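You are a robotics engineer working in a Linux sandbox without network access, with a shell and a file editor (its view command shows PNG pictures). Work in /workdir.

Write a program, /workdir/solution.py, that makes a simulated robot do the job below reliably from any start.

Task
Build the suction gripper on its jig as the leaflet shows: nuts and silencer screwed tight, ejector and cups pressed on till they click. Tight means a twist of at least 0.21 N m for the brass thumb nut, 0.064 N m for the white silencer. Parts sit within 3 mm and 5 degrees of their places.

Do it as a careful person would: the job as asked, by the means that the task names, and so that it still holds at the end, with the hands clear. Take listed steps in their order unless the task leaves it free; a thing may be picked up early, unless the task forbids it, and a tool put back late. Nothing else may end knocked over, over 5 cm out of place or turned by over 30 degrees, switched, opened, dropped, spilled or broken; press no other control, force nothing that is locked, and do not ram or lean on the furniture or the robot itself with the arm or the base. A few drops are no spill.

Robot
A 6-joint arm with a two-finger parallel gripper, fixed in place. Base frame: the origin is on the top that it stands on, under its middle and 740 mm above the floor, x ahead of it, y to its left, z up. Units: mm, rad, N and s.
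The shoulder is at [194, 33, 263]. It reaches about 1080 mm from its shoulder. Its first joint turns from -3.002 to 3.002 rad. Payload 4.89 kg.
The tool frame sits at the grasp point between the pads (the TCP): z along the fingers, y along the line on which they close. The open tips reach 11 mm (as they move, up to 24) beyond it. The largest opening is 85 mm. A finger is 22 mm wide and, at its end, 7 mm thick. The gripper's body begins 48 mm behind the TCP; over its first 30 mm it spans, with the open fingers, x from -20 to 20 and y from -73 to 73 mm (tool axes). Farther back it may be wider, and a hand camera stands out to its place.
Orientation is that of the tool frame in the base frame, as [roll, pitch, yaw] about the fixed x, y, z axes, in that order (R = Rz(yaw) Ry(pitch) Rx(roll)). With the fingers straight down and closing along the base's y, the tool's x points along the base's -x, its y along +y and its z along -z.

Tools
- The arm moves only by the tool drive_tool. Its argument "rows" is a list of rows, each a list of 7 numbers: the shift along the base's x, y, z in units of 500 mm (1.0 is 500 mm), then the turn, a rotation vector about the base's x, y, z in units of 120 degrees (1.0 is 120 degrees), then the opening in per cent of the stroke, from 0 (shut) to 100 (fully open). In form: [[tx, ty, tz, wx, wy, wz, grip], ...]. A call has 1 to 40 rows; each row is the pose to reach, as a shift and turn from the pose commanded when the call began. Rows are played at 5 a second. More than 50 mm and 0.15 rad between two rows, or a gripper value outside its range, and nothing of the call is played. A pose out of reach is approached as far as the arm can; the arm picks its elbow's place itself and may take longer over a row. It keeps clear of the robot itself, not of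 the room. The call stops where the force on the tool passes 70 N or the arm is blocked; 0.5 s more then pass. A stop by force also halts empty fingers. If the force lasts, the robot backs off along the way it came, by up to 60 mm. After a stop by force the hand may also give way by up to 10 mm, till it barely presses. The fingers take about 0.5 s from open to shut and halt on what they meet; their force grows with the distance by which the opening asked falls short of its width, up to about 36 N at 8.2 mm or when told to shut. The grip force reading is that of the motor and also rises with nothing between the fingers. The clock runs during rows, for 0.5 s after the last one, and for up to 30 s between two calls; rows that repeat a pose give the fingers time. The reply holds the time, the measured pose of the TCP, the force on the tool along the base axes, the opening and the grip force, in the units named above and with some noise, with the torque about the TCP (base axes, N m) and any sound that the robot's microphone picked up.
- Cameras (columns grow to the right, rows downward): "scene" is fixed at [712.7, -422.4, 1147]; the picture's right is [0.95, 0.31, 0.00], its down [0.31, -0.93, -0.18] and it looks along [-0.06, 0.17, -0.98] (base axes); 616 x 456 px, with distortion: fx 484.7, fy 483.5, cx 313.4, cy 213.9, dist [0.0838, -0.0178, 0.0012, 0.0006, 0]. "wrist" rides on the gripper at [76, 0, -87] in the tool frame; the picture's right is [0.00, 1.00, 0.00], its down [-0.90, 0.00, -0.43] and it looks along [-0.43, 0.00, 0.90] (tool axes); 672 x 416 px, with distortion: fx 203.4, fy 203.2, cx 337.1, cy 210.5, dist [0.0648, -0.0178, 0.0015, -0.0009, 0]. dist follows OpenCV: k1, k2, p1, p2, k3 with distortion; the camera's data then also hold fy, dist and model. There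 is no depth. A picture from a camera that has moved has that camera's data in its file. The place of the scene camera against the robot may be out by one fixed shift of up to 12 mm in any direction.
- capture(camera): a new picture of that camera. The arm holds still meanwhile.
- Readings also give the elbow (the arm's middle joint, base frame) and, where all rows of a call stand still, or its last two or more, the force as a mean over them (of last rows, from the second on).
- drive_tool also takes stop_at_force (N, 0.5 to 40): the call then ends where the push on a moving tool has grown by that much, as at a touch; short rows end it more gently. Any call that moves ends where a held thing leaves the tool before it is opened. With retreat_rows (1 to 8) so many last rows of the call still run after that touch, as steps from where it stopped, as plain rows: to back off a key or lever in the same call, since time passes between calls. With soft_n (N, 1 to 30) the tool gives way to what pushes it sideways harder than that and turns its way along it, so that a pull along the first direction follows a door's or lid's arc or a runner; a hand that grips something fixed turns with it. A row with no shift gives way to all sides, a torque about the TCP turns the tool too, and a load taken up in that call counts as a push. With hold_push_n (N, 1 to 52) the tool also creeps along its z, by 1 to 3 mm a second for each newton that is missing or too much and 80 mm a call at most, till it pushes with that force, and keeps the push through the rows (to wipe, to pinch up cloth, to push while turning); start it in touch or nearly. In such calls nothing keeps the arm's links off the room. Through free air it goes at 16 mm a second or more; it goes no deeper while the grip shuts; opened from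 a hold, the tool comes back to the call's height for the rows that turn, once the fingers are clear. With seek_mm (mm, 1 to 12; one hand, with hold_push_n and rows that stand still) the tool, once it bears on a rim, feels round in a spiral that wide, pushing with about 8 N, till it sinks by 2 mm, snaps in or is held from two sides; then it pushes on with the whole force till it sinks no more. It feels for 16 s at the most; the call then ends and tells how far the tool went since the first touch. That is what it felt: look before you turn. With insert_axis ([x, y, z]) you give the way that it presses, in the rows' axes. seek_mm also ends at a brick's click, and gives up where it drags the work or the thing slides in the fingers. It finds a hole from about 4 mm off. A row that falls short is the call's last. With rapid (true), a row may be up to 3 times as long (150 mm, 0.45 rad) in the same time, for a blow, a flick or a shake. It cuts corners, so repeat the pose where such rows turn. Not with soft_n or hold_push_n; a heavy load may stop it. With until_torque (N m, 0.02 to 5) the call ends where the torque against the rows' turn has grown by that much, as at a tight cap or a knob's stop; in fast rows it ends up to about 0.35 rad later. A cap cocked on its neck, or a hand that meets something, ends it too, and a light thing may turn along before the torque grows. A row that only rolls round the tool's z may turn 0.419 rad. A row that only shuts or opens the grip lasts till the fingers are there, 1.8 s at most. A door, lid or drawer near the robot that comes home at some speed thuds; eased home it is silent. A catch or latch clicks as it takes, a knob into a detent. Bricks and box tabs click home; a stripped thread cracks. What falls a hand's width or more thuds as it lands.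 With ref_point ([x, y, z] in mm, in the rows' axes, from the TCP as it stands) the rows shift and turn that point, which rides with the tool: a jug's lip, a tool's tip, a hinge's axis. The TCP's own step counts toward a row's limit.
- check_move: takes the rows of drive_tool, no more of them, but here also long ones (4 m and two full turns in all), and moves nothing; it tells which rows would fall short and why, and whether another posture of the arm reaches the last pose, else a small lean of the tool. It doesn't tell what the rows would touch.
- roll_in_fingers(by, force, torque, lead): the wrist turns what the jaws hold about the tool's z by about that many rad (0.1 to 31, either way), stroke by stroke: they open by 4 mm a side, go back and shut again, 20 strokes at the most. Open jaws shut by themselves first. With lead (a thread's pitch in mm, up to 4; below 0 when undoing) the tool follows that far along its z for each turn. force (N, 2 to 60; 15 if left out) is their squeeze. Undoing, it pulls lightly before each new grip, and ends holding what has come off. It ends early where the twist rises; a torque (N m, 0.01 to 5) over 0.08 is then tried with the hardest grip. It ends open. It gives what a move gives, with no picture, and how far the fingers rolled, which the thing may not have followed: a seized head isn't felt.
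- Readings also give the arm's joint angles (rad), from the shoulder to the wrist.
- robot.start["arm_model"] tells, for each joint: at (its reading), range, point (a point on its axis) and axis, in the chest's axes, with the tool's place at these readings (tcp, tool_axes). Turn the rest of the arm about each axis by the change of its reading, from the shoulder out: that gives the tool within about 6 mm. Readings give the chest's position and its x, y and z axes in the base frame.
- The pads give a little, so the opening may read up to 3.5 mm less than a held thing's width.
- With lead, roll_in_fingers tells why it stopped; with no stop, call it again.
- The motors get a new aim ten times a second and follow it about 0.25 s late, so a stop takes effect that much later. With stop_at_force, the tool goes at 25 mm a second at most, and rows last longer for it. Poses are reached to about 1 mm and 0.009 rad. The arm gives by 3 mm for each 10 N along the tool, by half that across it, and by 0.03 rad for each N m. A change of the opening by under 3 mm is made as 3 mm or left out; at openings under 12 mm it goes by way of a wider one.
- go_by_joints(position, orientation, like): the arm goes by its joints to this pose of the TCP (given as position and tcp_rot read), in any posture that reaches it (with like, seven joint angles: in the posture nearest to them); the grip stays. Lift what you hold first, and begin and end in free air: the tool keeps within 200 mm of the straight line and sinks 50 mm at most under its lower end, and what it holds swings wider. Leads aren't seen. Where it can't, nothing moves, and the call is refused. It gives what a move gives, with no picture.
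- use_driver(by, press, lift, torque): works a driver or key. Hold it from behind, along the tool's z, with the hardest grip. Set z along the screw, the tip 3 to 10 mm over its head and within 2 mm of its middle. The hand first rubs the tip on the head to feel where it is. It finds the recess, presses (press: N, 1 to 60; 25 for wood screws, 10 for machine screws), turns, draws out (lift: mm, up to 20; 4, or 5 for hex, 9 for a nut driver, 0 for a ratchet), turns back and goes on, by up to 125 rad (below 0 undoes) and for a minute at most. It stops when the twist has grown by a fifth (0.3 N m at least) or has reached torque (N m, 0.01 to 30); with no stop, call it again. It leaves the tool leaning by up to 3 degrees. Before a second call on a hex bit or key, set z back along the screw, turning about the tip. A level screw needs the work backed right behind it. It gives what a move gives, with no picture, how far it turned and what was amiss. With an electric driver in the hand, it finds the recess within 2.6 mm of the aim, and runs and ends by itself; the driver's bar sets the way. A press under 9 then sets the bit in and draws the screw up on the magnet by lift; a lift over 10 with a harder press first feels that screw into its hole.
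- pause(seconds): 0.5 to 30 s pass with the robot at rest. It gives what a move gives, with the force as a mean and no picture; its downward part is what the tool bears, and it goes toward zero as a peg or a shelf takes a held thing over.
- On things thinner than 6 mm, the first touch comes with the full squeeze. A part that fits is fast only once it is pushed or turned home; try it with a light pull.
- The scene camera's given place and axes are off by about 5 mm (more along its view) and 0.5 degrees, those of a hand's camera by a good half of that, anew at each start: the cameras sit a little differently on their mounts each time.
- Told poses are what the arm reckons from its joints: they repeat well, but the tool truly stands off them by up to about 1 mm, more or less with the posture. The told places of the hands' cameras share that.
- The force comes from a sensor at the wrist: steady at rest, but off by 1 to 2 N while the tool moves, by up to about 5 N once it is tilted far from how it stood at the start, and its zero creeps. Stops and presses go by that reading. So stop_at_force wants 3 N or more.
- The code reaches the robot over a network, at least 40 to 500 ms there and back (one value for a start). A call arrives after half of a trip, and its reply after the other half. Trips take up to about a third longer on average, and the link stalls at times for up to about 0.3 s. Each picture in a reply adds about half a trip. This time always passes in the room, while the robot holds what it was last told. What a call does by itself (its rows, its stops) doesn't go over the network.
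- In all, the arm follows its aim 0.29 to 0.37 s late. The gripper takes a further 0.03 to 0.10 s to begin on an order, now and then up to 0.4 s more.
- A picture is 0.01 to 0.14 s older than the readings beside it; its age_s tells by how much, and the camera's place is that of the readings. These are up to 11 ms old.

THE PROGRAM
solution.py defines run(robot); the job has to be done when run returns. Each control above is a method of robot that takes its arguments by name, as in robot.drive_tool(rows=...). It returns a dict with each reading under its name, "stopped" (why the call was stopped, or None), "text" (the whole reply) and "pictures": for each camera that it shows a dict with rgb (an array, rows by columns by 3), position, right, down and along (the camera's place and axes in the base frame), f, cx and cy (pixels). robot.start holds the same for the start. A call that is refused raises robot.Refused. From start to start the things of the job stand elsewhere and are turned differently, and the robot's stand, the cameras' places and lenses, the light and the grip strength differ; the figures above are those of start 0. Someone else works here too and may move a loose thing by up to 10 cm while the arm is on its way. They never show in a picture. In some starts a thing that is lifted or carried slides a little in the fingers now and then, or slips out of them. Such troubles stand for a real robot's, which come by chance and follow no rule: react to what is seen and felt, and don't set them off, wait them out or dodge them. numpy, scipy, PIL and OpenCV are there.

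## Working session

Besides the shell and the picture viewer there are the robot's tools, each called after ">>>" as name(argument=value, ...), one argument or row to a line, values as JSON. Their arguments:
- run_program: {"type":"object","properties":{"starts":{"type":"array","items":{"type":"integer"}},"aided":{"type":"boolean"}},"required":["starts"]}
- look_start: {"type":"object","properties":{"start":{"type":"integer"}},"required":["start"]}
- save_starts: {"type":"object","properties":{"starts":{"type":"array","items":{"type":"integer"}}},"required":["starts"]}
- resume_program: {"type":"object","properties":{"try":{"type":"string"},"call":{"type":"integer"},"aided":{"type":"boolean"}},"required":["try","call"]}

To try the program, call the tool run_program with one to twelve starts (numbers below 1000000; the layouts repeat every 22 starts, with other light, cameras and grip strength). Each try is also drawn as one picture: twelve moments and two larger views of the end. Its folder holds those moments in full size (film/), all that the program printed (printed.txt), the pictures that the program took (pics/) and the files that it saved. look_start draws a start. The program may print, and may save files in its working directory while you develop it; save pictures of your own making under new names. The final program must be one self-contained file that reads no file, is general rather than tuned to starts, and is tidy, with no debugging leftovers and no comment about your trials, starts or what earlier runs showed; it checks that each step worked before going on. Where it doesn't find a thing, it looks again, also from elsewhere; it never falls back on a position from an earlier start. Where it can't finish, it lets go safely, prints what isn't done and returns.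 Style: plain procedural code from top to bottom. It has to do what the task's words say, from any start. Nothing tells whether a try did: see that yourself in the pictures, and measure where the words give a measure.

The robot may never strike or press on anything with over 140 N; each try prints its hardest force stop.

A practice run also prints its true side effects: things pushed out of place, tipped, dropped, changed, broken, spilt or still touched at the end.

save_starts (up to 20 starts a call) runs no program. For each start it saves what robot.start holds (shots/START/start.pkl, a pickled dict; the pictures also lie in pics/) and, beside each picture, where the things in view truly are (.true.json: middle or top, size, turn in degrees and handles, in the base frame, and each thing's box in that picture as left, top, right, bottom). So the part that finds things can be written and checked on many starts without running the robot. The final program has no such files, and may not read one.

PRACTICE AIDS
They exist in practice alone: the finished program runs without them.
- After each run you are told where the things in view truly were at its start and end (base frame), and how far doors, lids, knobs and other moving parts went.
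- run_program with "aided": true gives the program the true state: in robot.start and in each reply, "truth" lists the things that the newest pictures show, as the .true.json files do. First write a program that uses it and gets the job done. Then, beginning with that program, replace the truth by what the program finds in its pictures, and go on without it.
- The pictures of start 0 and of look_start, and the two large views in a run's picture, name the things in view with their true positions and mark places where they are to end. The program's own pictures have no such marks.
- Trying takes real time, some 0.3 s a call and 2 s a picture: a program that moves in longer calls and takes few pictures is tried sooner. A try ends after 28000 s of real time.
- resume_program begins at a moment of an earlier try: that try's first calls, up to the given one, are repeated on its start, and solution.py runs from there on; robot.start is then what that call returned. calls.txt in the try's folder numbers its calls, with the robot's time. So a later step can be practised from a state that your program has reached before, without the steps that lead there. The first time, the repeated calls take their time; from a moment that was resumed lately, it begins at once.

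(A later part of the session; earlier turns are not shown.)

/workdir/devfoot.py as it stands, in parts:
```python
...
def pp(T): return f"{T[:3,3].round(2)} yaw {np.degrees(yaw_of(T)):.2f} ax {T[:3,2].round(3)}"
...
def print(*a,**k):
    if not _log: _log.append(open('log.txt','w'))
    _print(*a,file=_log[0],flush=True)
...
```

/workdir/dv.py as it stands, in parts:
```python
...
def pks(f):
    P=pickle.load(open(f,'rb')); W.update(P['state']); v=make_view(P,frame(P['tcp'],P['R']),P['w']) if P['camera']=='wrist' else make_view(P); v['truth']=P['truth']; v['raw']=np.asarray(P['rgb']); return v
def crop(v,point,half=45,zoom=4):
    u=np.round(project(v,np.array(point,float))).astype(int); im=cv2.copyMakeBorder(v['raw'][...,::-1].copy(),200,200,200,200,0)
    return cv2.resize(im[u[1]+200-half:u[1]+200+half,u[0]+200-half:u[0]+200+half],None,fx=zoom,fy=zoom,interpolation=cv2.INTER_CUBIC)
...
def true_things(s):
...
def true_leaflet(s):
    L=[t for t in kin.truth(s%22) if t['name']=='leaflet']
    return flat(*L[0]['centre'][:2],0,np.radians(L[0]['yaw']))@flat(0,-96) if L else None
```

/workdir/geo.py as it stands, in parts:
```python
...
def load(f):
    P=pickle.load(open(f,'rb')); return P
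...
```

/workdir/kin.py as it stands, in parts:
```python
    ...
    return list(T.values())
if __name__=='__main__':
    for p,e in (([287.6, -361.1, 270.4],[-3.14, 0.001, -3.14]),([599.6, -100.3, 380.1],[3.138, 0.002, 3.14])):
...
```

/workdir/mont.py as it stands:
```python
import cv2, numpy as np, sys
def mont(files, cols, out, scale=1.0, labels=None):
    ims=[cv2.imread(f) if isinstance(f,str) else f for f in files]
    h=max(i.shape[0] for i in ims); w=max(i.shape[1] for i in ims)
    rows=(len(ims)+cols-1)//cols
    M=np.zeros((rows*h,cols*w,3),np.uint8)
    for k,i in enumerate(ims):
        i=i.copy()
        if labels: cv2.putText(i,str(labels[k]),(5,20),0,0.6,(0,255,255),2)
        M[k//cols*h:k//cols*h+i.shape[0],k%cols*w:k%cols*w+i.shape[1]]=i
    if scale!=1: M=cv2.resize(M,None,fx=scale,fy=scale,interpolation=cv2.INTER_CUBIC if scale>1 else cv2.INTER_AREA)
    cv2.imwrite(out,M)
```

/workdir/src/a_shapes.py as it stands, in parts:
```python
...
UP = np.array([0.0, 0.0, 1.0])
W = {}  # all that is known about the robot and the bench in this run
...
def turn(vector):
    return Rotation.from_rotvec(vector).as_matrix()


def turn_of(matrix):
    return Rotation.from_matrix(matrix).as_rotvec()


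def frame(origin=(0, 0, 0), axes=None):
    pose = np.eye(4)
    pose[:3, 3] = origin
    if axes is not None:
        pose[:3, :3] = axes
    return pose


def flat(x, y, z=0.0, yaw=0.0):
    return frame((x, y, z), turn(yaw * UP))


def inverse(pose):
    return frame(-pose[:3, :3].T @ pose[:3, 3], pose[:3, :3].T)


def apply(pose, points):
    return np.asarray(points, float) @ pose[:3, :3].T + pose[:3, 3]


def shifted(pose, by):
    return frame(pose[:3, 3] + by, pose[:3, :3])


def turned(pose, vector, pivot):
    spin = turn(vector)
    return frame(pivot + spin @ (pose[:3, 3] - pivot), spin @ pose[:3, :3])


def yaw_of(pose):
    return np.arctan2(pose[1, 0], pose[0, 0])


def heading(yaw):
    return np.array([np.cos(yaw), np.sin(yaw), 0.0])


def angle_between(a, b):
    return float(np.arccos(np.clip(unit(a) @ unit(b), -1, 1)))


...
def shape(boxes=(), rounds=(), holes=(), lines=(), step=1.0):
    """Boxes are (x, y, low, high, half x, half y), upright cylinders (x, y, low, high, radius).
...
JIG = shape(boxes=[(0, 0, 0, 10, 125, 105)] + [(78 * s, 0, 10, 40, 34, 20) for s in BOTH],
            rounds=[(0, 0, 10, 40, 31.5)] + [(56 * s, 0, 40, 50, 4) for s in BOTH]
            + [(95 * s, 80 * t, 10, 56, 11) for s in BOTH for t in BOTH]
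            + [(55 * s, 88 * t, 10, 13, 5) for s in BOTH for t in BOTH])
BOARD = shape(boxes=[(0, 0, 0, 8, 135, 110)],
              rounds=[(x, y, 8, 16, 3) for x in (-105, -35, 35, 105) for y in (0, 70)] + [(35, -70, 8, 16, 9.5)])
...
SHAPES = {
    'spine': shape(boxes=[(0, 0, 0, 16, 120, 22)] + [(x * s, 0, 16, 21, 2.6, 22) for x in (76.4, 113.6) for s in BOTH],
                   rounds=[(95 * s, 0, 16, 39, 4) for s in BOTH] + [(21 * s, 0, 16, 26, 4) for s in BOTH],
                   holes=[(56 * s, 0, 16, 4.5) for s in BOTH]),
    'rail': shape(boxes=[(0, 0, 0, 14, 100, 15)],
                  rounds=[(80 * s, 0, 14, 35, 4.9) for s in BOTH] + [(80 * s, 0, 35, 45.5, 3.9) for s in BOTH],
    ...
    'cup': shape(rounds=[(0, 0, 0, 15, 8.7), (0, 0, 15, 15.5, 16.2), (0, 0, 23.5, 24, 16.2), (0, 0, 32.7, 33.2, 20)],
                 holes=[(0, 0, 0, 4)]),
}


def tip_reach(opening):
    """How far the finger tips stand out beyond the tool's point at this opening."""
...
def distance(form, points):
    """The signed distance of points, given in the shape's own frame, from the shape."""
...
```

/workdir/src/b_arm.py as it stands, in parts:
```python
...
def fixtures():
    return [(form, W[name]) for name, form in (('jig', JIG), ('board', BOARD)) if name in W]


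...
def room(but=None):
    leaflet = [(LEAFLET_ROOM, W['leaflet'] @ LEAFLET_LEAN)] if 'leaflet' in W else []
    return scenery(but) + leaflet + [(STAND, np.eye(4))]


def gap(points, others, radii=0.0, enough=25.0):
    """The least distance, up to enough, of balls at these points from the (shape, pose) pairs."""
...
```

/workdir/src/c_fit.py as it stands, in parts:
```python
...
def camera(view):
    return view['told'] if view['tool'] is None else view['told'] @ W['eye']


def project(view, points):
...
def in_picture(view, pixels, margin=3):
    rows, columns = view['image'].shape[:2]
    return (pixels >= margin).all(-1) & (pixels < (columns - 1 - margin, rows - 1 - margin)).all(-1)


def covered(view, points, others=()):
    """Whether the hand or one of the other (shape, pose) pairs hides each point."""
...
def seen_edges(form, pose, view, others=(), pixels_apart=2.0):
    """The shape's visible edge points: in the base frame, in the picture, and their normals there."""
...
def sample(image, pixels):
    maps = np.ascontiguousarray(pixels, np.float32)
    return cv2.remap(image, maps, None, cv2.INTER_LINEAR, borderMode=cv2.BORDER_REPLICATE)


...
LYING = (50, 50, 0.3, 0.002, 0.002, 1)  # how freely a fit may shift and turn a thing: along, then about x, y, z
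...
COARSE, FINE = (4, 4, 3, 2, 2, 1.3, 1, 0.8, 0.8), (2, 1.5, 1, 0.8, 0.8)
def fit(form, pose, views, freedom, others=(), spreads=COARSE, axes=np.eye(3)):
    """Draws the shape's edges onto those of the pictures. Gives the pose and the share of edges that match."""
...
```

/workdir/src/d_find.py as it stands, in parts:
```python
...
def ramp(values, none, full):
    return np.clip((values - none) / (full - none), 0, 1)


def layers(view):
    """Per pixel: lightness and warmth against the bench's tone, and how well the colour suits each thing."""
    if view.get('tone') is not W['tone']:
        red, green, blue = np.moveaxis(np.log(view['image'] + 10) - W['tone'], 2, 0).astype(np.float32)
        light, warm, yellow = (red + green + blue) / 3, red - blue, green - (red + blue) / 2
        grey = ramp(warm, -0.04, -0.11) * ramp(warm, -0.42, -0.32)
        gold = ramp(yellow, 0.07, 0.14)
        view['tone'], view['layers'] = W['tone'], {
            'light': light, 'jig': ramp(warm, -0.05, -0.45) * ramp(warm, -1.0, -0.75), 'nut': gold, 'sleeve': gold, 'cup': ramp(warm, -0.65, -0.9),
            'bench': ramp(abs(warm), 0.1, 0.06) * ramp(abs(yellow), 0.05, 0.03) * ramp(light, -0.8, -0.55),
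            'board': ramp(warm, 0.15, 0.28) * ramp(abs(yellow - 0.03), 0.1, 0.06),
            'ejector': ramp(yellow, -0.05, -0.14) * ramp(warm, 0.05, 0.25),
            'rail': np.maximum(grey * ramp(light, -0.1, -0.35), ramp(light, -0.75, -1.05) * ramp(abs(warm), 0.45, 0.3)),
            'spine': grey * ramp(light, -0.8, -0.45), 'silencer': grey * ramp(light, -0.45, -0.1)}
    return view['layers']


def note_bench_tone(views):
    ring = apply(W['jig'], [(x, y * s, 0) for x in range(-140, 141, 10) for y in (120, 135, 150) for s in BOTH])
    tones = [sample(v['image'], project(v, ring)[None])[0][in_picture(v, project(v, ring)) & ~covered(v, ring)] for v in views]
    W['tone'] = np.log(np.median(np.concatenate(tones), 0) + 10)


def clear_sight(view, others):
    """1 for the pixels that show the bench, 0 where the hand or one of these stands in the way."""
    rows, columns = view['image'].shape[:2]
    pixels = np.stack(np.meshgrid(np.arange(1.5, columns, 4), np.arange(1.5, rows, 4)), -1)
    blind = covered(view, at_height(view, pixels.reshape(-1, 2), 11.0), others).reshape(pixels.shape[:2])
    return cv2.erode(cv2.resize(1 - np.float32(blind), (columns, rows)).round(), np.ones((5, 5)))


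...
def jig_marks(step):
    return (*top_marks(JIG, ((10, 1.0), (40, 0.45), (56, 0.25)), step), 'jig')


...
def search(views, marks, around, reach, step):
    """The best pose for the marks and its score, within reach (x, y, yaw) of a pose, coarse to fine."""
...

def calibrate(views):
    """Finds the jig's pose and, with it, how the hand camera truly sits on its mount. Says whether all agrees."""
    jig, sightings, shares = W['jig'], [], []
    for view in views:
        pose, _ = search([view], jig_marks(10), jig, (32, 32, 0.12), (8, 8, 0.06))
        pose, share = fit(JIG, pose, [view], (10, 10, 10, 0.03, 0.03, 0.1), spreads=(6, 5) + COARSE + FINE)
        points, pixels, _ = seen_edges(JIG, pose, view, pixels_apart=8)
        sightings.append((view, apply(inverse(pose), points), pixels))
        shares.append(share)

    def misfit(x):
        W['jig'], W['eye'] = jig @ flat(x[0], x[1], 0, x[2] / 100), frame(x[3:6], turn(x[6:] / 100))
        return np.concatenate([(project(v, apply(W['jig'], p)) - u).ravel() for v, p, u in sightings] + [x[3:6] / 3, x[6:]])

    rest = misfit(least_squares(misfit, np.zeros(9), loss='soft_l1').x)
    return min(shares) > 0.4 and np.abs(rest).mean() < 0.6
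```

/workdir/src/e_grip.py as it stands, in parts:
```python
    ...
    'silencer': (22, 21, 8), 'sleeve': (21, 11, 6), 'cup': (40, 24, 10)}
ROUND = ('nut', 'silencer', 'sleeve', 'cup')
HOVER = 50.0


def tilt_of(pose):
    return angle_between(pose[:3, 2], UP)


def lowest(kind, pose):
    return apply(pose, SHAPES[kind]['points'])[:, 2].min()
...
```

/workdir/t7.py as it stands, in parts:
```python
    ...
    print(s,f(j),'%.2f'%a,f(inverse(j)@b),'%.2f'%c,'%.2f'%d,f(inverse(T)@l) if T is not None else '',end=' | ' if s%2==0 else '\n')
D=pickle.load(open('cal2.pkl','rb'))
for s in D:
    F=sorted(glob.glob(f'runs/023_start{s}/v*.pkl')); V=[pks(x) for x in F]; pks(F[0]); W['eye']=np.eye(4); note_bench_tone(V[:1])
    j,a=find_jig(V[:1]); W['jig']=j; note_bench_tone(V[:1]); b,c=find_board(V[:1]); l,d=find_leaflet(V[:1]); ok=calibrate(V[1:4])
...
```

```bash
cd /workdir; python3 - <<'E'
s=open('src/d_find.py').read()
s=s.replace("spreads=(6, 5) + COARSE + FINE)","spreads=(8, 8, 6, 5) + COARSE + FINE)")
open('src/d_find.py','w').write(s)
s=open('src/e_grip.py').read()
s=s.replace("ROUND = ('nut', 'silencer', 'sleeve', 'cup')\n","")
s=s.replace('''def tilt_of(pose):
    return angle_between(pose[:3, 2], UP)


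''','')
open('src/e_grip.py','w').write(s)
s=open('src/a_shapes.py').read()
s=s.replace('''def heading(yaw):''','''def tilt_of(pose):
    return angle_between(pose[:3, 2], UP)


def heading(yaw):''')
s=s.replace('''                 holes=[(0, 0, 0, 4)]),
}
''','''                 holes=[(0, 0, 0, 4)]),
}
ROUND = ('nut', 'silencer', 'sleeve', 'cup')
COUNTS = {'spine': 1, 'rail': 2, 'nut': 2, 'ejector': 1, 'silencer': 1, 'sleeve': 4, 'cup': 4}
''')
open('src/a_shapes.py','w').write(s)
E
cat > src/d_parts.py <<'E'
# ---------------------------------------------------------------- finding the parts

BODY = {'spine': (0, 16), 'rail': (0, 14), 'silencer': (8, 35)}  # the heights between which a part has its own colour
CELL = 2.5


def body_points(kind):
    points, (low, high) = SHAPES[kind]['points'], BODY.get(kind, (0, 99))
    return points[(points[:, 2] >= low) & (points[:, 2] <= high)][::2]


def middle_of(thing):
    return apply(thing['pose'], SHAPES[thing['kind']]['middle'])


def floor_under(points):
    """The height of the bench, the jig's plate or the board under each point."""
    floor = np.zeros(points.shape[:-1])
    for form, pose in fixtures():
        _, _, _, top, half_x, half_y = form['boxes'][0]
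        floor[(np.abs(apply(inverse(pose), points)[..., :2]) < (half_x, half_y)).all(-1)] = top
    return floor


def resting(kind, place, axes):
    """The part's pose with these axes and its middle over the place, lowered until it touches."""
    pose = frame(np.r_[place[:2], 0], axes) @ frame(-SHAPES[kind]['middle'])
    points = apply(pose, SHAPES[kind]['points'][::3])
    return shifted(pose, (floor_under(points) - points[:, 2]).max() * UP)


def colour_match(kind, pose, views):
    """How much better the colour suits the part inside its outline than around it, and how well it is seen."""
    total = weight = 0.0
    points = apply(pose, body_points(kind))
    for view in views:
        pixels = project(view, points)
        if pixels.min() < -90 or in_picture(view, pixels).mean() < 0.3:
            continue
        size = view['focal'][0] / np.linalg.norm(camera(view)[:3, 3] - points.mean(0))
        rim = 2 + int(4 * size)
        (left, top), (right, bottom) = np.maximum(pixels.min(0) - rim - 1, 0).astype(int), (pixels.max(0) + rim + 2).astype(int)
        colour, sight = layers(view)[kind][top:bottom, left:right], view['sight'][top:bottom, left:right]
        mask = np.zeros(colour.shape, np.uint8)
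        cv2.fillConvexPoly(mask, cv2.convexHull(np.int32(8 * (pixels - (left, top)))), 1, cv2.LINE_8, 3)
        inside = mask * sight
        around = (cv2.dilate(mask, cv2.getStructuringElement(cv2.MORPH_ELLIPSE, (2 * rim + 1,) * 2)) - mask) * sight
        share = (inside.sum() / (mask.sum() + 1)) ** 2 * in_picture(view, pixels).mean() * size
        total += share * ((colour * inside).sum() / (inside.sum() + 1) - (colour * around).sum() / (around.sum() + 1))
        weight += share
    return total / (weight + 0.05), weight


def colour_spots(kind, views, centre, reach):
    """Places (x, y, yaw) near the centre where a patch of the part's size and colour is seen from above."""
    body = body_points(kind)
    half, height = np.ptp(body, axis=0)[:2] / 2, 0.6 * body[:, 2].max()
    x, y = [np.arange(-r - half[0], r + half[0], CELL) for r in reach]
    grid = apply(centre, np.stack(np.broadcast_arrays(x, y[:, None], 0.0), -1))
    grid[..., 2] = floor_under(grid) + height
    total, weight = np.zeros(grid.shape[:2]), np.full(grid.shape[:2], 0.02)
    for view in views:
        pixels = project(view, grid)
        seen = in_picture(view, pixels) * sample(view['sight'], pixels) * (200 / np.linalg.norm(grid - camera(view)[:3, 3], axis=2)) ** 2
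        total, weight = total + seen * sample(layers(view)[kind], pixels), weight + seen
    span = np.arange(-np.ceil(np.hypot(*half) / CELL) - 5, np.ceil(np.hypot(*half) / CELL) + 6) * CELL
    yaws, answers = np.arange(0, np.pi, np.pi if kind in ROUND else 7 / half[0]), []
    for yaw in yaws:
        spun = (span + 1j * span[:, None]) * np.exp(-1j * yaw)
        out = abs(spun) - half[0] if kind in ROUND else np.maximum(abs(spun.real) - half[0], abs(spun.imag) - half[1])
        inside, around = out < 0, (out > 3) & (out < 11)
        answers.append(cv2.filter2D(np.float32(total / weight), -1, np.float32(inside / inside.sum() - around / around.sum())))
    best, spots = np.max(answers, 0), []
    while best.max() > 0.17 and len(spots) < COUNTS[kind] + 5:
        at = np.unravel_index(np.argmax(best), best.shape)
        spots.append((*grid[at][:2], yaw_of(centre) + yaws[np.argmax([a[at] for a in answers])]))
        best[np.linalg.norm(grid - grid[at], axis=2) < 1.6 * half[1]] = 0
    return spots


def ways_to_lie(kind, yaw):
    """Groups of axes that the part may rest with, one group for each tilt, the upright one first."""
    if kind in ROUND:
        tilts = {'sleeve': (1.57,), 'silencer': (1.57, 3.14)}.get(kind, (0.4, 0.9, 1.57, 2.2, 2.7, 3.14))
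        return [[np.eye(3)]] + [[turn(t * heading(h)) for h in np.arange(0, 6.2, 0.39 if t < 3 else 7)] for t in tilts]
    rolls = [(0, 0, 0), (np.pi / 2, 0, 0), (-np.pi / 2, 0, 0)] + (kind == 'ejector') * [(np.pi, 0, 0)]
    return [[turn(yaw * UP) @ turn(roll)] for roll in rolls]


def identify(kind, spot, views, others):
    """The likeliest pose of a part of this kind at the spot, as a thing with a score."""
    form, best = SHAPES[kind], {'kind': kind, 'score': 0.0}
    upright = resting(kind, spot, turn(spot[2] * UP))
    views = sorted(views, key=lambda view: -colour_match(kind, upright, [view])[1])[:3]
    for number, group in enumerate(ways_to_lie(kind, spot[2])):
        poses = sorted((resting(kind, spot, axes) for axes in group), key=lambda p: -colour_match(kind, p, views)[0])
        if len(group) > 1:
            poses = [poses[0], turned(poses[0], np.pi * UP, apply(poses[0], form['middle']))]
        for pose in poses:
            pose, _ = fit(form, pose, views, LYING, others, (4, 3, 2, 1.3))
            pose, share = fit(form, resting(kind, apply(pose, form['middle']), pose[:3, :3]), views, LYING, others, (1, 0.8))
            colour, seen = colour_match(kind, pose, views)
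            score = max(colour, 0) ** 0.7 * share * (1.1 if number == 0 else 1)
            if score > best['score']:
                best.update(pose=pose, score=score, colour=colour, share=share, seen=seen)
        if best['score'] < 0.06 or best['score'] > 0.62 and kind not in ROUND:
            break
    return best


def scan(views, centre, reach):
    """Finds the loose parts within reach (x, y) of a pose anew. What the views do not show is kept as it was."""
    fixed = [(form, pose) for form, pose in room() if not any(pose is t['pose'] for t in loose())]
    held = [] if W['held'] is None else [W['held']['kind']]
    for view in views:
        view['sight'] = clear_sight(view, fixed + [(SHAPES[kind], view['tool'] @ W['in_hand']) for kind in held])

    def within(place):
        return (np.abs(apply(inverse(centre), np.r_[place[:2], 0])[:2]) < reach).all()

    kept = [t for t in W['things'] if t['placed'] or t is W['held'] or not within(middle_of(t))
            or colour_match(t['kind'], t['pose'], views)[1] < 0.3]
    found = [identify(kind, spot, views, fixed) for kind in COUNTS if sum(t['placed'] for t in W['things'] if t['kind'] == kind) < COUNTS[kind]
             for spot in colour_spots(kind, views, centre, reach) if within(spot)]
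    new = []
    for thing in sorted(found, key=lambda t: -t['score']):
        if thing['score'] > 0.15 and not any(overlap(thing, other) for other in new):
            new.append({**thing, 'placed': False})
    W['things'] = [t for t in kept if t['placed'] or t is W['held'] or not any(overlap(t, other) for other in new)] + new


def loose(kind=None):
    return [t for t in W['things'] if not t['placed'] and t is not W['held'] and kind in (None, t['kind'])]


def overlap(one, other):
    """Whether two things would fill much of the same space."""
    for a, b in ((one, other), (other, one)):
        core = SHAPES[a['kind']]['middle'] + 0.6 * (body_points(a['kind'])[::4] - SHAPES[a['kind']]['middle'])
        if (distance(SHAPES[b['kind']], apply(inverse(b['pose']) @ a['pose'], core)) < 0).mean() > 0.15:
            return True
    return np.linalg.norm(middle_of(one) - middle_of(other)) < 14
E
cat > t12.py <<'E'
from dv import *
D=pickle.load(open('cal2.pkl','rb'))
def report(s,things,full=True):
    T=true_things(s); out=[]; ok=[]
    for t in things:
        m=middle_of(t); c=[x for x in T if x['kind']==t['kind'] and np.linalg.norm(x['c']-m)<14]
        d=f"{t['kind']}({m[0]:.0f},{m[1]:.0f}) {t['score']:.2f}={t['colour']:.2f}*{t['share']:.2f} T{np.degrees(tilt_of(t['pose'])):.0f}"
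        if not c: out.append('FALSE '+d); continue
        c=c[0]; T.remove(c) if False else T.pop([x is c for x in T].index(True)); e=np.linalg.norm((c['c']-m)[:2]); ok.append(t['score'])
        if e>2.5 or abs(np.degrees(tilt_of(t['pose']))-c['tilt'])>10 or t['score']<0.3 or (t['kind']=='silencer' and c['pose'][:3,2]@t['pose'][:3,2]<0.9): out.append(f"{d} true T{c['tilt']} e{e:.1f} {c['pose'][:3,2]@t['pose'][:3,2]:.1f}")
    if full: out+=[f"MISS {x['kind']}{x['c']}" for x in T]
    print(s,len(ok),'median %.2f'%np.median(ok),*out,sep='\n    ' if 0 else ' | ')
if __name__=='__main__':
  for s in D:
    F=sorted(glob.glob(f'runs/023_start{s}/v*.pkl')); V=[pks(x) for x in F]
    W['jig'],W['eye'],W['board']=D[s]; W['leaflet']=true_leaflet(s); W['things']=[]; note_bench_tone(V[1:4]); t=time.time()
    scan(V[1:10],W['jig']@flat(50,0),(620,290)); print('%.1f s'%(time.time()-t),end=' '); report(s,W['things'])
E
python3 t12.py
```

```text
8.8 s 0 | 14 | median 0.53 | nut(816,27) 0.58=0.85*0.59 T0 true T0 e2.6 1.0 | cup(936,47) 0.53=0.83*0.55 T0 true T0 e3.2 1.0 | spine(266,-266) 0.46=0.79*0.50 T0 true T0 e3.5 1.0 | MISS silencer[857.  -7.  11.]
8.4 s 7 | 14 | median 0.54 | cup(766,-205) 0.19=0.83*0.22 T155 true T152 e3.2 0.8 | MISS silencer[1079.    4.   11.]
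8.2 s 9 | 15 | median 0.61 | spine(176,-518) 0.38=0.74*0.43 T0 true T0 e3.2 1.0
8.5 s 12 | 15 | median 0.65 | ejector(35,-240) 0.36=0.74*0.40 T0 true T0 e3.8 1.0
8.7 s 18 | 13 | median 0.64 | FALSE cup(851,-264) 0.20=0.62*0.28 T126 | MISS cup[ 858. -275.   17.] | MISS silencer[ 979. -190.   19.]
9.1 s 20 | 13 | median 0.60 | sleeve(986,334) 0.59=0.87*0.59 T0 true T0 e2.6 1.0 | spine(407,-299) 0.26=0.57*0.35 T0 true T0 e5.6 1.0 | MISS ejector[ 490. -310.   13.] | MISS silencer[848.  32.  11.]
8.8 s 23 | 14 | median 0.61 | ejector(480,-566) 0.20=0.60*0.27 T0 true T0 e5.6 1.0 | MISS silencer[ 768. -253.   11.]
8.7 s 36 | 15 | median 0.56 | silencer(855,-266) 0.27=0.75*0.33 T90 true T90 e7.3 -1.0 | nut(743,-518) 0.17=0.43*0.30 T126 true T46 e0.6 -0.3
```

```bash
cd /workdir; cat > t13.py <<'E'
from dv import *
D=pickle.load(open('cal2.pkl','rb')); ims=[]
for s,kind,c in ((0,'silencer',(857,-7,11)),(7,'silencer',(1079,4,11)),(20,'silencer',(848,32,11)),(23,'silencer',(768,-253,11)),(36,'silencer',(859,-272,11)),(36,'nut',(743,-518,12)),(18,'cup',(858,-275,17)),(7,'cup',(764,-207,24))):
    F=sorted(glob.glob(f'runs/023_start{s}/v*.pkl')); V=[pks(x) for x in F]
    W['jig'],W['eye'],W['board']=D[s]; note_bench_tone(V[1:4]); c=np.array(c,float)
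    V=[v for v in V[1:] if in_picture(v,project(v,c)) and not covered(v,c[None])[0]]
    V=sorted(V,key=lambda v:np.linalg.norm(camera(v)[:3,3]-c))[:3]
    for v in V+[V[0]]*(3-len(V)):
        ims.append(crop(v,c,30,3)); u=dict(v,raw=np.uint8(255*np.stack([layers(v)[kind]]*3,-1))); ims.append(crop(u,c,30,3))
mont(ims,6,'v/a.png')
E
python3 t13.py
```

```text
(no output)
```

View /workdir/v/a.png

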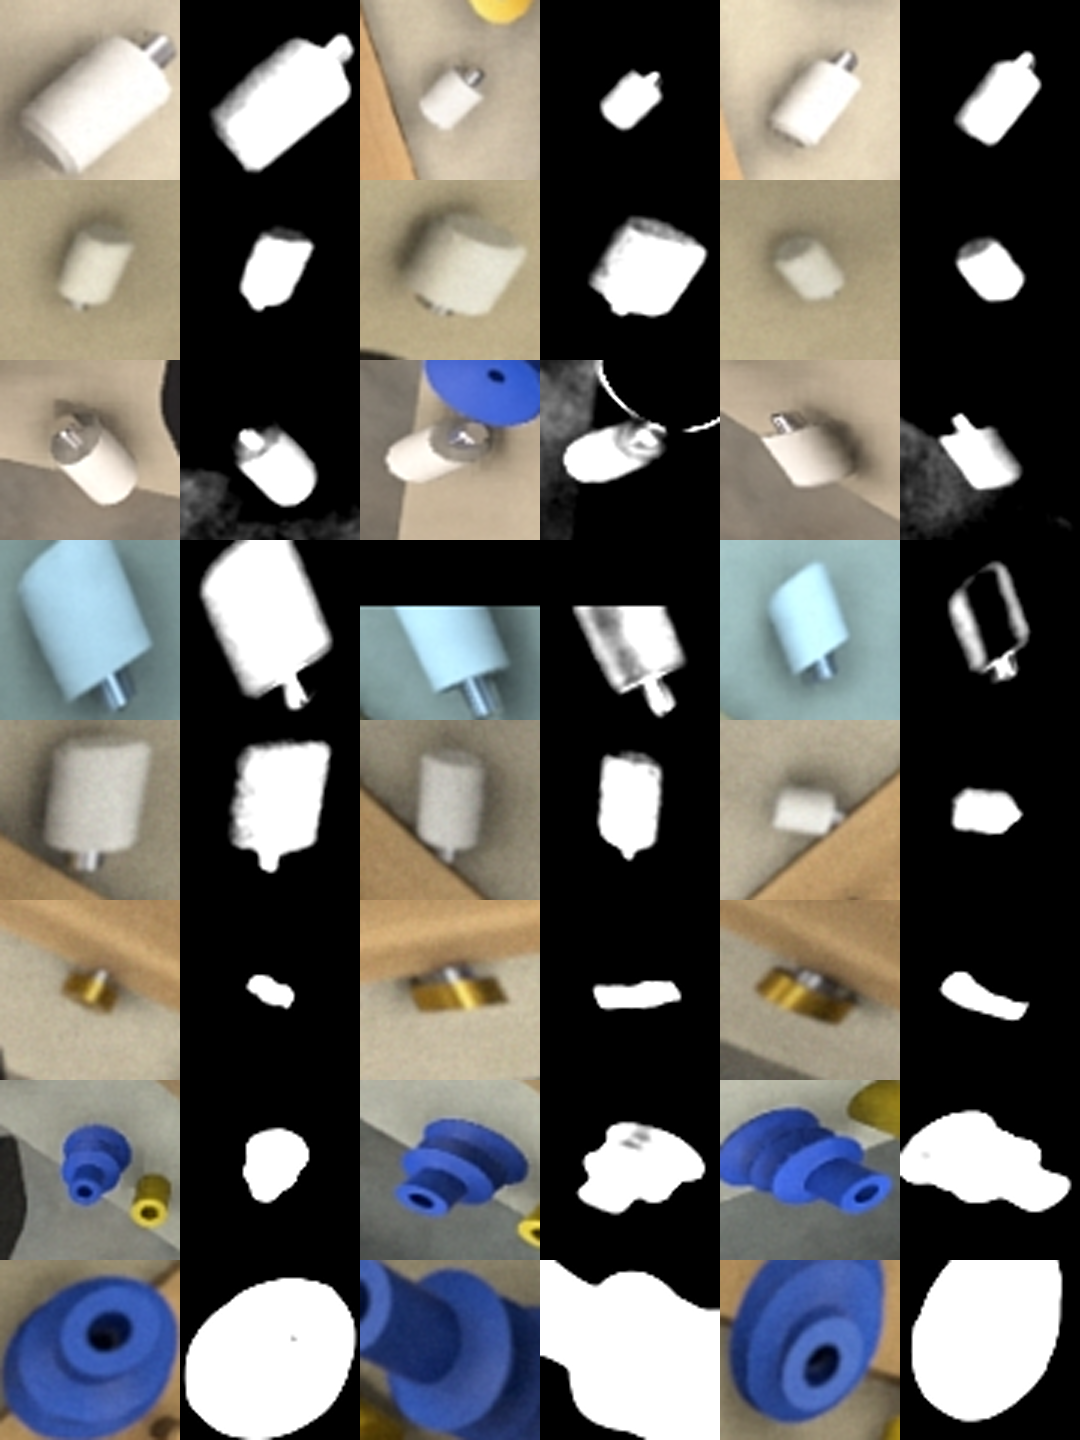

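```bash
cd /workdir; cat > t14.py <<'E'
from dv import *
D=pickle.load(open('cal2.pkl','rb')); s=23
F=sorted(glob.glob(f'runs/023_start{s}/v*.pkl')); V=[pks(x) for x in F]
W['jig'],W['eye'],W['board']=D[s]; note_bench_tone(V[1:4]); print(np.exp(W['tone'])-10)
for v in V:
    P=np.array([(768,-253,15),(740,-220,0),(500,-500,0),(400,-430,56)],float); u=project(v,P)
    print(*[sample(v['image'],x[None,None])[0,0].astype(int) if in_picture(v,x) else '-' for x in u])
mont([V[k]['raw'][...,::-1] for k in (1,4,7,9)],2,'v/a.png',0.8)
E
python3 t14.py
```

```text
[133.49 160.44 160.59]
[30 39 43] [59 74 85] [150 179 178] [144 178 200]
[22 30 33] [23 30 34] [147 176 174] [132 164 187]
- - [150 179 179] [156 191 205]
[160 200 220] [129 155 154] [151 180 180] [153 188 200]
- - - [140 172 184]
- - - [161 198 214]
- - [158 189 189] [172 209 219]
[210 254 254] [163 195 196] [171 203 203] -
[199 246 254] [154 184 188] [40 53 55] [15 20 21]
[187 233 254] - - -
[175 217 239] - - -
- - [133 159 158] -
```

View /workdir/v/a.png

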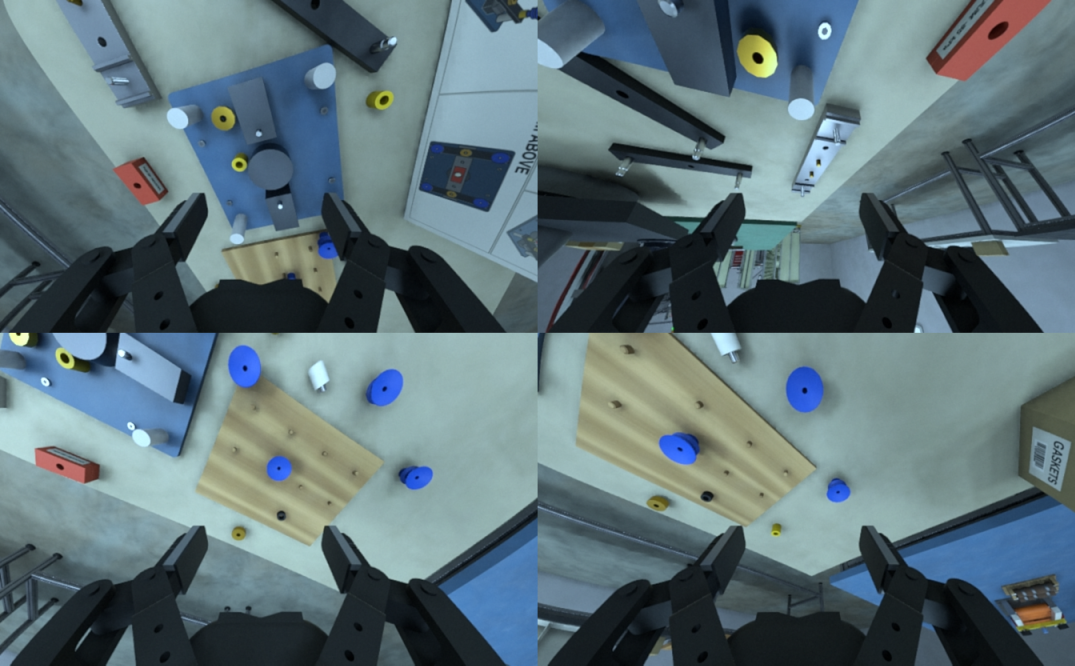

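```bash
cd /workdir; python3 - <<'E'
s=open('src/d_find.py').read()
s=s.replace('''        gold = ramp(yellow, 0.07, 0.14)
''','''        gold = ramp(yellow, 0.07, 0.14)
        glare = ramp(view['image'].max(2), 240, 250) * ramp(light, 0.12, 0.22) * ramp(abs(yellow), 0.1, 0.06)
''')
s=s.replace("""'spine': grey * ramp(light, -0.8, -0.45), 'silencer': grey * ramp(light, -0.45, -0.1)}""","""'spine': np.maximum(grey * ramp(light, -0.8, -0.45), glare),
            'silencer': np.maximum(grey * ramp(light, -0.45, -0.1), glare)}""")
open('src/d_find.py','w').write(s)
s=open('src/d_parts.py').read()
s=s.replace("'silencer': (8, 35)}","'nut': (5, 16), 'silencer': (8, 35)}")
s=s.replace("len(spots) < COUNTS[kind] + 5","len(spots) < 16")
s=s.replace("""        if best['score'] < 0.06 or best['score'] > 0.62 and kind not in ROUND:
            break
""","""        if best['score'] > 0.5 and kind not in ROUND:
            break
""")
s=s.replace("""    for number, group in""","""    if colour_match(kind, upright, views)[0] < 0.12:
        return best
    for number, group in""")
s=s.replace("""    found = [identify(kind, spot, views, fixed) for kind in COUNTS if sum(t['placed'] for t in W['things'] if t['kind'] == kind) < COUNTS[kind]
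             for spot in colour_spots(kind, views, centre, reach) if within(spot)]
    new = []
""","""    found, new = [], []
    for kind in COUNTS:
        if sum(t['placed'] for t in W['things'] if t['kind'] == kind) < COUNTS[kind]:
            for spot in colour_spots(kind, views, centre, reach):
                taken = [(SHAPES[t['kind']], t['pose']) for t in found if t['score'] > 0.3 and t['kind'] not in ROUND]
                if within(spot) and gap(np.array([[*spot[:2], 8]]), taken) > 3:
                    found.append(identify(kind, spot, views, fixed))
""")
open('src/d_parts.py','w').write(s)
E
python3 t12.py
```

```text
8.0 s 0 | 14 | median 0.53 | nut(816,27) 0.58=0.85*0.59 T0 true T0 e2.6 1.0 | cup(936,47) 0.53=0.83*0.55 T0 true T0 e3.2 1.0 | spine(266,-266) 0.46=0.79*0.50 T0 true T0 e3.5 1.0 | MISS silencer[857.  -7.  11.]
6.9 s 7 | 14 | median 0.54 | cup(766,-205) 0.19=0.83*0.22 T155 true T152 e3.2 0.8 | MISS silencer[1079.    4.   11.]
7.1 s 9 | 15 | median 0.61 | spine(176,-518) 0.38=0.74*0.43 T0 true T0 e3.2 1.0
8.3 s 12 | 15 | median 0.65 | ejector(35,-240) 0.36=0.74*0.40 T0 true T0 e3.8 1.0 | FALSE spine(1065,-570) 0.18=0.27*0.45 T90
9.0 s 18 | 13 | median 0.64 | FALSE cup(851,-264) 0.20=0.62*0.28 T126 | MISS cup[ 858. -275.   17.] | MISS silencer[ 979. -190.   19.]
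10.4 s 20 | 14 | median 0.59 | sleeve(986,334) 0.59=0.87*0.59 T0 true T0 e2.6 1.0 | spine(407,-299) 0.26=0.57*0.35 T0 true T0 e5.6 1.0 | ejector(487,-302) 0.16=0.48*0.27 T90 true T0 e8.4 0.0 | MISS silencer[848.  32.  11.]
7.9 s 23 | 15 | median 0.60 | FALSE spine(1054,-618) 0.24=0.37*0.48 T90 | ejector(480,-566) 0.20=0.60*0.27 T0 true T0 e5.6 1.0
7.3 s 36 | 15 | median 0.56 | silencer(855,-266) 0.27=0.75*0.33 T90 true T90 e7.3 -1.0 | nut(743,-518) 0.19=0.52*0.31 T126 true T46 e0.4 -0.3
```

```bash
cd /workdir; cat > t15.py <<'E'
from t12 import *
for s in D:
    F=sorted(glob.glob(f'runs/023_start{s}/v*.pkl')); V=[pks(x) for x in F]
    W['jig'],W['eye'],W['board']=D[s]; W['leaflet']=true_leaflet(s); W['things']=[]; note_bench_tone(V[1:4])
    print(s,pp(W['jig']),W['eye'][:3,3],np.degrees(turn_of(W['eye'][:3,:3])))
    U=[v for v in V if len(seen_edges(JIG,W['jig'],v)[0])>150]; j0,e0=W['jig'],W['eye']
    S=[]
    for v in U:
        pose, share = fit(JIG, j0, [v], (10, 10, 10, 0.03, 0.03, 0.1)); points, pixels, _ = seen_edges(JIG, pose, v, pixels_apart=8)
        if share>0.4: S.append((v, apply(inverse(pose), points), pixels))
    def misfit(x):
        W['jig'], W['eye'] = j0 @ flat(x[0], x[1], 0, x[2] / 100), frame(x[3:6], turn(x[6:] / 100))
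        return np.concatenate([(project(v, apply(W['jig'], p)) - u).ravel() for v, p, u in S] + [x[3:6] / 3, x[6:]])
    r=misfit(least_squares(misfit, np.zeros(9), loss='soft_l1').x)
    print('  ',len(S),pp(W['jig']),W['eye'][:3,3],np.degrees(turn_of(W['eye'][:3,:3])),np.abs(r).mean().round(2),[float(np.abs(project(v, apply(W['jig'], p)) - u).mean().round(1)) for v,p,u in S])
E
python3 t15.py
```

```text
0 [ 601.39 -109.4     0.  ] yaw -0.29 ax [0. 0. 1.] [0.06 2.4  2.18] [-0.11 -0.14 -0.05]
   11 [ 601.43 -109.38    0.  ] yaw 0.11 ax [0. 0. 1.] [-0.18  3.01  2.19] [ 0.02 -0.06 -0.43] 0.17 [0.4, 0.1, 0.1, 0.2, 0.1, 0.1, 0.2, 0.1, 0.2, 0.2, 0.3]
7 [ 600.24 -160.05    0.  ] yaw 0.25 ax [0. 0. 1.] [2.64 3.47 1.61] [-0.37  0.19 -0.03]
   11 [ 600.2 -160.     0. ] yaw 0.04 ax [0. 0. 1.] [3.23 3.55 1.7 ] [-0.34  0.05  0.15] 0.13 [0.1, 0.0, 0.1, 0.1, 0.3, 0.1, 0.2, 0.2, 0.1, 0.2, 0.3]
9 [ 500.27 -360.21    0.  ] yaw 0.10 ax [0. 0. 1.] [-1.82 -0.64 -5.08] [ 0.01 -0.16  0.03]
   11 [ 500.21 -360.2     0.  ] yaw -0.03 ax [0. 0. 1.] [-1.64 -0.63 -5.02] [ 0.02 -0.21  0.15] 0.13 [0.2, 0.1, 0.1, 0.1, 0.2, 0.2, 0.2, 0.2, 0.2, 0.2, 0.3]
12 [ 449.45 -310.08    0.  ] yaw -0.14 ax [0. 0. 1.] [ 0.07 -0.62  6.43] [-0.08 -0.04 -0.1 ]
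   11 [ 449.38 -310.05    0.  ] yaw -0.03 ax [0. 0. 1.] [-0.56 -0.59  6.58] [-0.06  0.12 -0.18] 0.11 [0.1, 0.1, 0.1, 0.1, 0.2, 0.1, 0.0, 0.1, 0.3, 0.1, 0.1]
18 [550.13 -59.83   0.  ] yaw 0.19 ax [0. 0. 1.] [ 1.28 -5.8  -1.61] [ 0.31  0.02 -0.09]
   11 [550.14 -59.81   0.  ] yaw 0.00 ax [0. 0. 1.] [ 1.63 -5.66 -1.63] [ 0.35 -0.08  0.08] 0.09 [0.2, 0.0, 0.1, 0.1, 0.1, 0.1, 0.1, 0.2, 0.1, 0.2, 0.2]
20 [537.67  28.02   0.  ] yaw 44.61 ax [0. 0. 1.] [-0.63  2.3   0.92] [-0.27  0.04 -0.08]
   10 [537.63  28.01   0.  ] yaw 44.97 ax [0. 0. 1.] [-1.25  2.3   0.73] [-0.28  0.2  -0.4 ] 0.1 [0.1, 0.1, 0.1, 0.0, 0.3, 0.1, 0.1, 0.2, 0.3, 0.1]
23 [ 500.17 -359.79    0.  ] yaw 0.11 ax [0. 0. 1.] [ 3.21  1.64 -0.02] [-0.15  0.3  -0.08]
   11 [ 500.09 -359.91    0.  ] yaw 0.03 ax [0. 0. 1.] [ 3.17  1.66 -0.24] [-0.16  0.3   0.04] 0.16 [0.1, 0.1, 0.1, 0.1, 0.4, 0.3, 0.1, 0.2, 0.1, 0.1, 0.4]
36 [ 499.79 -359.92    0.  ] yaw 0.17 ax [0. 0. 1.] [ 3.3  -0.61  0.85] [ 0.23  0.06 -0.17]
   11 [ 499.76 -359.86    0.  ] yaw -0.02 ax [0. 0. 1.] [ 3.73 -0.6   0.73] [ 0.23 -0.03 -0.01] 0.13 [0.2, 0.1, 0.1, 0.1, 0.1, 0.2, 0.1, 0.2, 0.2, 0.2, 0.2]
```

```bash
cd /workdir; python3 - <<'E'
s=open('src/d_find.py').read()
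s=s[:s.index('def calibrate')]+'''def calibrate(views):
    """Finds the jig's pose and, with it, how the hand camera truly sits on its mount. Says whether the views agree."""
    jig, sightings = W['jig'], []
    for view in views:
        pose, share = fit(JIG, jig, [view], (10, 10, 10, 0.03, 0.03, 0.1))
        if share < 0.55 and len(seen_edges(JIG, jig, view)[0]) > 150:
            pose, _ = search([view], jig_marks(10), jig, (32, 32, 0.12), (8, 8, 0.06))
            pose, share = fit(JIG, pose, [view], (10, 10, 10, 0.03, 0.03, 0.1), spreads=(8, 8, 6, 5) + COARSE + FINE)
        points, pixels, _ = seen_edges(JIG, pose, view, pixels_apart=8)
        if share > 0.5 and len(points) > 35:
            sightings.append((view, apply(inverse(pose), points), pixels))

    def misfit(x):
        W['jig'], W['eye'] = jig @ flat(x[0], x[1], 0, x[2] / 100), frame(x[3:6], turn(x[6:] / 100))
        return np.concatenate([(project(v, apply(W['jig'], p)) - u).ravel() for v, p, u in sightings] + [x[3:6] / 3, x[6:]])

    rest = misfit(least_squares(misfit, np.zeros(9), loss='soft_l1').x)
    return len(sightings) > 2 and np.abs(rest).mean() < 0.5
'''
open('src/d_find.py','w').write(s)
E
cat > t15.py <<'E'
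from t12 import *
for s in D:
    F=sorted(glob.glob(f'runs/023_start{s}/v*.pkl')); V=[pks(x) for x in F]; pks(F[1]); W['eye']=np.eye(4); note_bench_tone(V[1:4])
    a=calibrate(V[:4]); print(s,a,pp(W['jig']),end=' '); a=calibrate(V[:10]); print(a,pp(W['jig']))
    b,sh=fit(BOARD,D[s][2],V[6:10],LYING); D[s]=(W['jig'],W['eye'],b)
pickle.dump(D,open('cal2.pkl','wb'))
E
python3 t15.py; python3 t12.py; cat > t16.py <<'E'
from t12 import *
s=0;F=sorted(glob.glob(f'runs/023_start{s}/v*.pkl')); V=[pks(x) for x in F]
W['jig'],W['eye'],W['board']=D[s]; W['leaflet']=true_leaflet(s); W['things']=[]; note_bench_tone(V[1:4])
for v in V: v['sight']=clear_sight(v,room())
for sp in colour_spots('silencer',V[1:10],W['jig']@flat(50,0),(620,290)):
    t=identify('silencer',sp,V[1:10],room()); print(np.array(sp),{k:v for k,v in t.items() if k!='pose'})
E
python3 t16.py
```

```text
0 True [ 601.38 -109.38    0.  ] yaw 0.57 ax [0. 0. 1.] True [ 601.47 -109.39    0.  ] yaw 0.11 ax [0. 0. 1.]
7 True [ 600.26 -160.06    0.  ] yaw 0.08 ax [0. 0. 1.] True [ 600.2  -160.02    0.  ] yaw 0.03 ax [0. 0. 1.]
9 True [ 500.28 -360.2     0.  ] yaw 0.25 ax [0. 0. 1.] True [ 500.23 -360.19    0.  ] yaw -0.02 ax [0. 0. 1.]
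12 True [ 449.44 -310.07    0.  ] yaw 0.38 ax [0. 0. 1.] True [ 449.39 -310.07    0.  ] yaw -0.03 ax [0. 0. 1.]
18 True [550.13 -59.83   0.  ] yaw 0.19 ax [0. 0. 1.] True [550.14 -59.83   0.  ] yaw -0.02 ax [0. 0. 1.]
20 True [537.73  28.02   0.  ] yaw 45.01 ax [0. 0. 1.] True [537.66  27.99   0.  ] yaw 44.94 ax [0. 0. 1.]
23 True [ 500.17 -359.79    0.  ] yaw 0.09 ax [0. 0. 1.] True [ 500.15 -359.88    0.  ] yaw 0.06 ax [0. 0. 1.]
36 True [ 499.77 -359.95    0.  ] yaw 0.14 ax [0. 0. 1.] True [ 499.79 -359.85    0.  ] yaw -0.00 ax [0. 0. 1.]
7.2 s 0 | 15 | median 0.68 | nut(707,9) 0.30=0.80*0.32 T0 true T16 e3.2 1.0 | silencer(858,-6) 0.25=0.60*0.36 T90 true T90 e1.4 1.0
6.6 s 7 | 15 | median 0.60 | cup(766,-205) 0.22=0.85*0.24 T155 true T152 e2.2 0.8 | silencer(1072,5) 0.21=0.61*0.30 T90 true T90 e6.7 -0.4
7.0 s 9 | 15 | median 0.62 | spine(175,-518) 0.36=0.74*0.40 T0 true T0 e3.6 1.0
8.3 s 12 | 15 | median 0.68 | ejector(34,-241) 0.34=0.73*0.38 T0 true T0 e4.5 1.0 | silencer(500,-517) 0.20=0.56*0.30 T90 true T90 e1.8 1.0
8.6 s 18 | 13 | median 0.72 | spine(250,-233) 0.41=0.72*0.47 T0 true T0 e2.8 1.0 | FALSE cup(850,-265) 0.18=0.62*0.25 T126 | MISS cup[ 858. -275.   17.] | MISS silencer[ 979. -190.   19.]
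8.7 s 20 | 14 | median 0.69 | spine(409,-299) 0.33=0.56*0.46 T0 true T0 e4.5 1.0 | FALSE ejector(492,-328) 0.18=0.46*0.27 T0 | silencer(848,32) 0.16=0.49*0.27 T90 true T90 e0.5 -0.2 | MISS ejector[ 490. -310.   13.]
7.9 s 23 | 15 | median 0.64 | FALSE spine(1052,-619) 0.23=0.36*0.47 T90 | ejector(480,-567) 0.20=0.58*0.27 T0 true T0 e5.8 1.0 | silencer(763,-252) 0.16=0.57*0.24 T90 true T90 e5.0 -0.9
7.7 s 36 | 15 | median 0.57 | silencer(854,-266) 0.31=0.76*0.38 T90 true T90 e7.3 -1.0 | nut(744,-519) 0.17=0.49*0.28 T52 true T46 e1.3 0.4
[857.77  -7.38   0.  ] {'kind': 'silencer', 'score': np.float64(0.2519454037722741), 'colour': np.float64(0.5967680704516812), 'share': 0.36161175102228177, 'seen': np.float64(1.8125914554771299)}
[ 378.29 -265.83    0.  ] {'kind': 'silencer', 'score': np.float64(0.15774824272077648), 'colour': np.float64(0.3598522775722916), 'share': 0.3226097963160782, 'seen': np.float64(1.7446856843708618)}
[ 183.33 -288.72    0.  ] {'kind': 'silencer', 'score': np.float64(0.16703968640634595), 'colour': np.float64(0.2684448530223844), 'share': 0.3812663034681988, 'seen': np.float64(0.5316009326258342)}
[ 180.78 -263.72    0.  ] {'kind': 'silencer', 'score': np.float64(0.17509177815524593), 'colour': np.float64(0.24036223956028555), 'share': 0.4317841526220919, 'seen': np.float64(0.5189094522863824)}
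[ 373.24 -243.34    0.  ] {'kind': 'silencer', 'score': np.float64(0.08975983582866505), 'colour': np.float64(0.2449219423440187), 'share': 0.24030492027521191, 'seen': np.float64(1.7782284815992826)}
[ 265.81 -278.56    0.  ] {'kind': 'silencer', 'score': np.float64(0.12124272698237092), 'colour': np.float64(0.37021340867664865), 'share': 0.24307438459797331, 'seen': np.float64(1.0579983609153047)}
[ 235.77 -256.12    0.  ] {'kind': 'silencer', 'score': np.float64(0.07948206012310897), 'colour': np.float64(0.25657414790554817), 'share': 0.20597764504666755, 'seen': np.float64(1.030067092688085)}
[ 278.26 -253.53    0.  ] {'kind': 'silencer', 'score': np.float64(0.06784374284436719), 'colour': np.float64(0.2444480991417916), 'share': 0.1818775662588834, 'seen': np.float64(1.4778362704684709)}
[ 333.24 -243.42    0.  ] {'kind': 'silencer', 'score': np.float64(0.04858932062711302), 'colour': np.float64(0.20320242803264624), 'share': 0.13477145485681288, 'seen': np.float64(1.7412886150702191)}
[ 338.3  -270.91    0.  ] {'kind': 'silencer', 'score': np.float64(0.07574781775642538), 'colour': np.float64(0.14468403854638312), 'share': 0.29314040920267903, 'seen': np.float64(1.6682261925119106)}
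[ 305.8  -273.48    0.  ] {'kind': 'silencer', 'score': np.float64(0.11254843207165412), 'colour': np.float64(0.31040868333405025), 'share': 0.25526175217084995, 'seen': np.float64(1.6164973385488761)}
[ 163.29 -266.26    0.  ] {'kind': 'silencer', 'score': np.float64(0.25342402748397863), 'colour': np.float64(0.4233221404023944), 'share': 0.4625706785436492, 'seen': np.float64(0.49640127034179)}
[ 230.82 -283.63    0.  ] {'kind': 'silencer', 'score': np.float64(0.09568455669638992), 'colour': np.float64(0.21801618085238195), 'share': 0.27790716242368735, 'seen': np.float64(1.010588504947397)}
[ 313.25 -248.46    0.  ] {'kind': 'silencer', 'score': np.float64(0.05452288452620939), 'colour': np.float64(0.22792812842818547), 'share': 0.13954927733559902, 'seen': np.float64(1.6975646940240847)}
[ 213.27 -258.66    0.  ] {'kind': 'silencer', 'score': np.float64(0.09200052778761014), 'colour': np.float64(0.3189429831609241), 'share': 0.20473457081851817, 'seen': np.float64(0.7715769413091225)}
[ 213.33 -286.16    0.  ] {'kind': 'silencer', 'score': np.float64(0.10910268171155581), 'colour': np.float64(0.31257595394969), 'share': 0.2462444947689155, 'seen': np.float64(0.9899005642775063)}
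```

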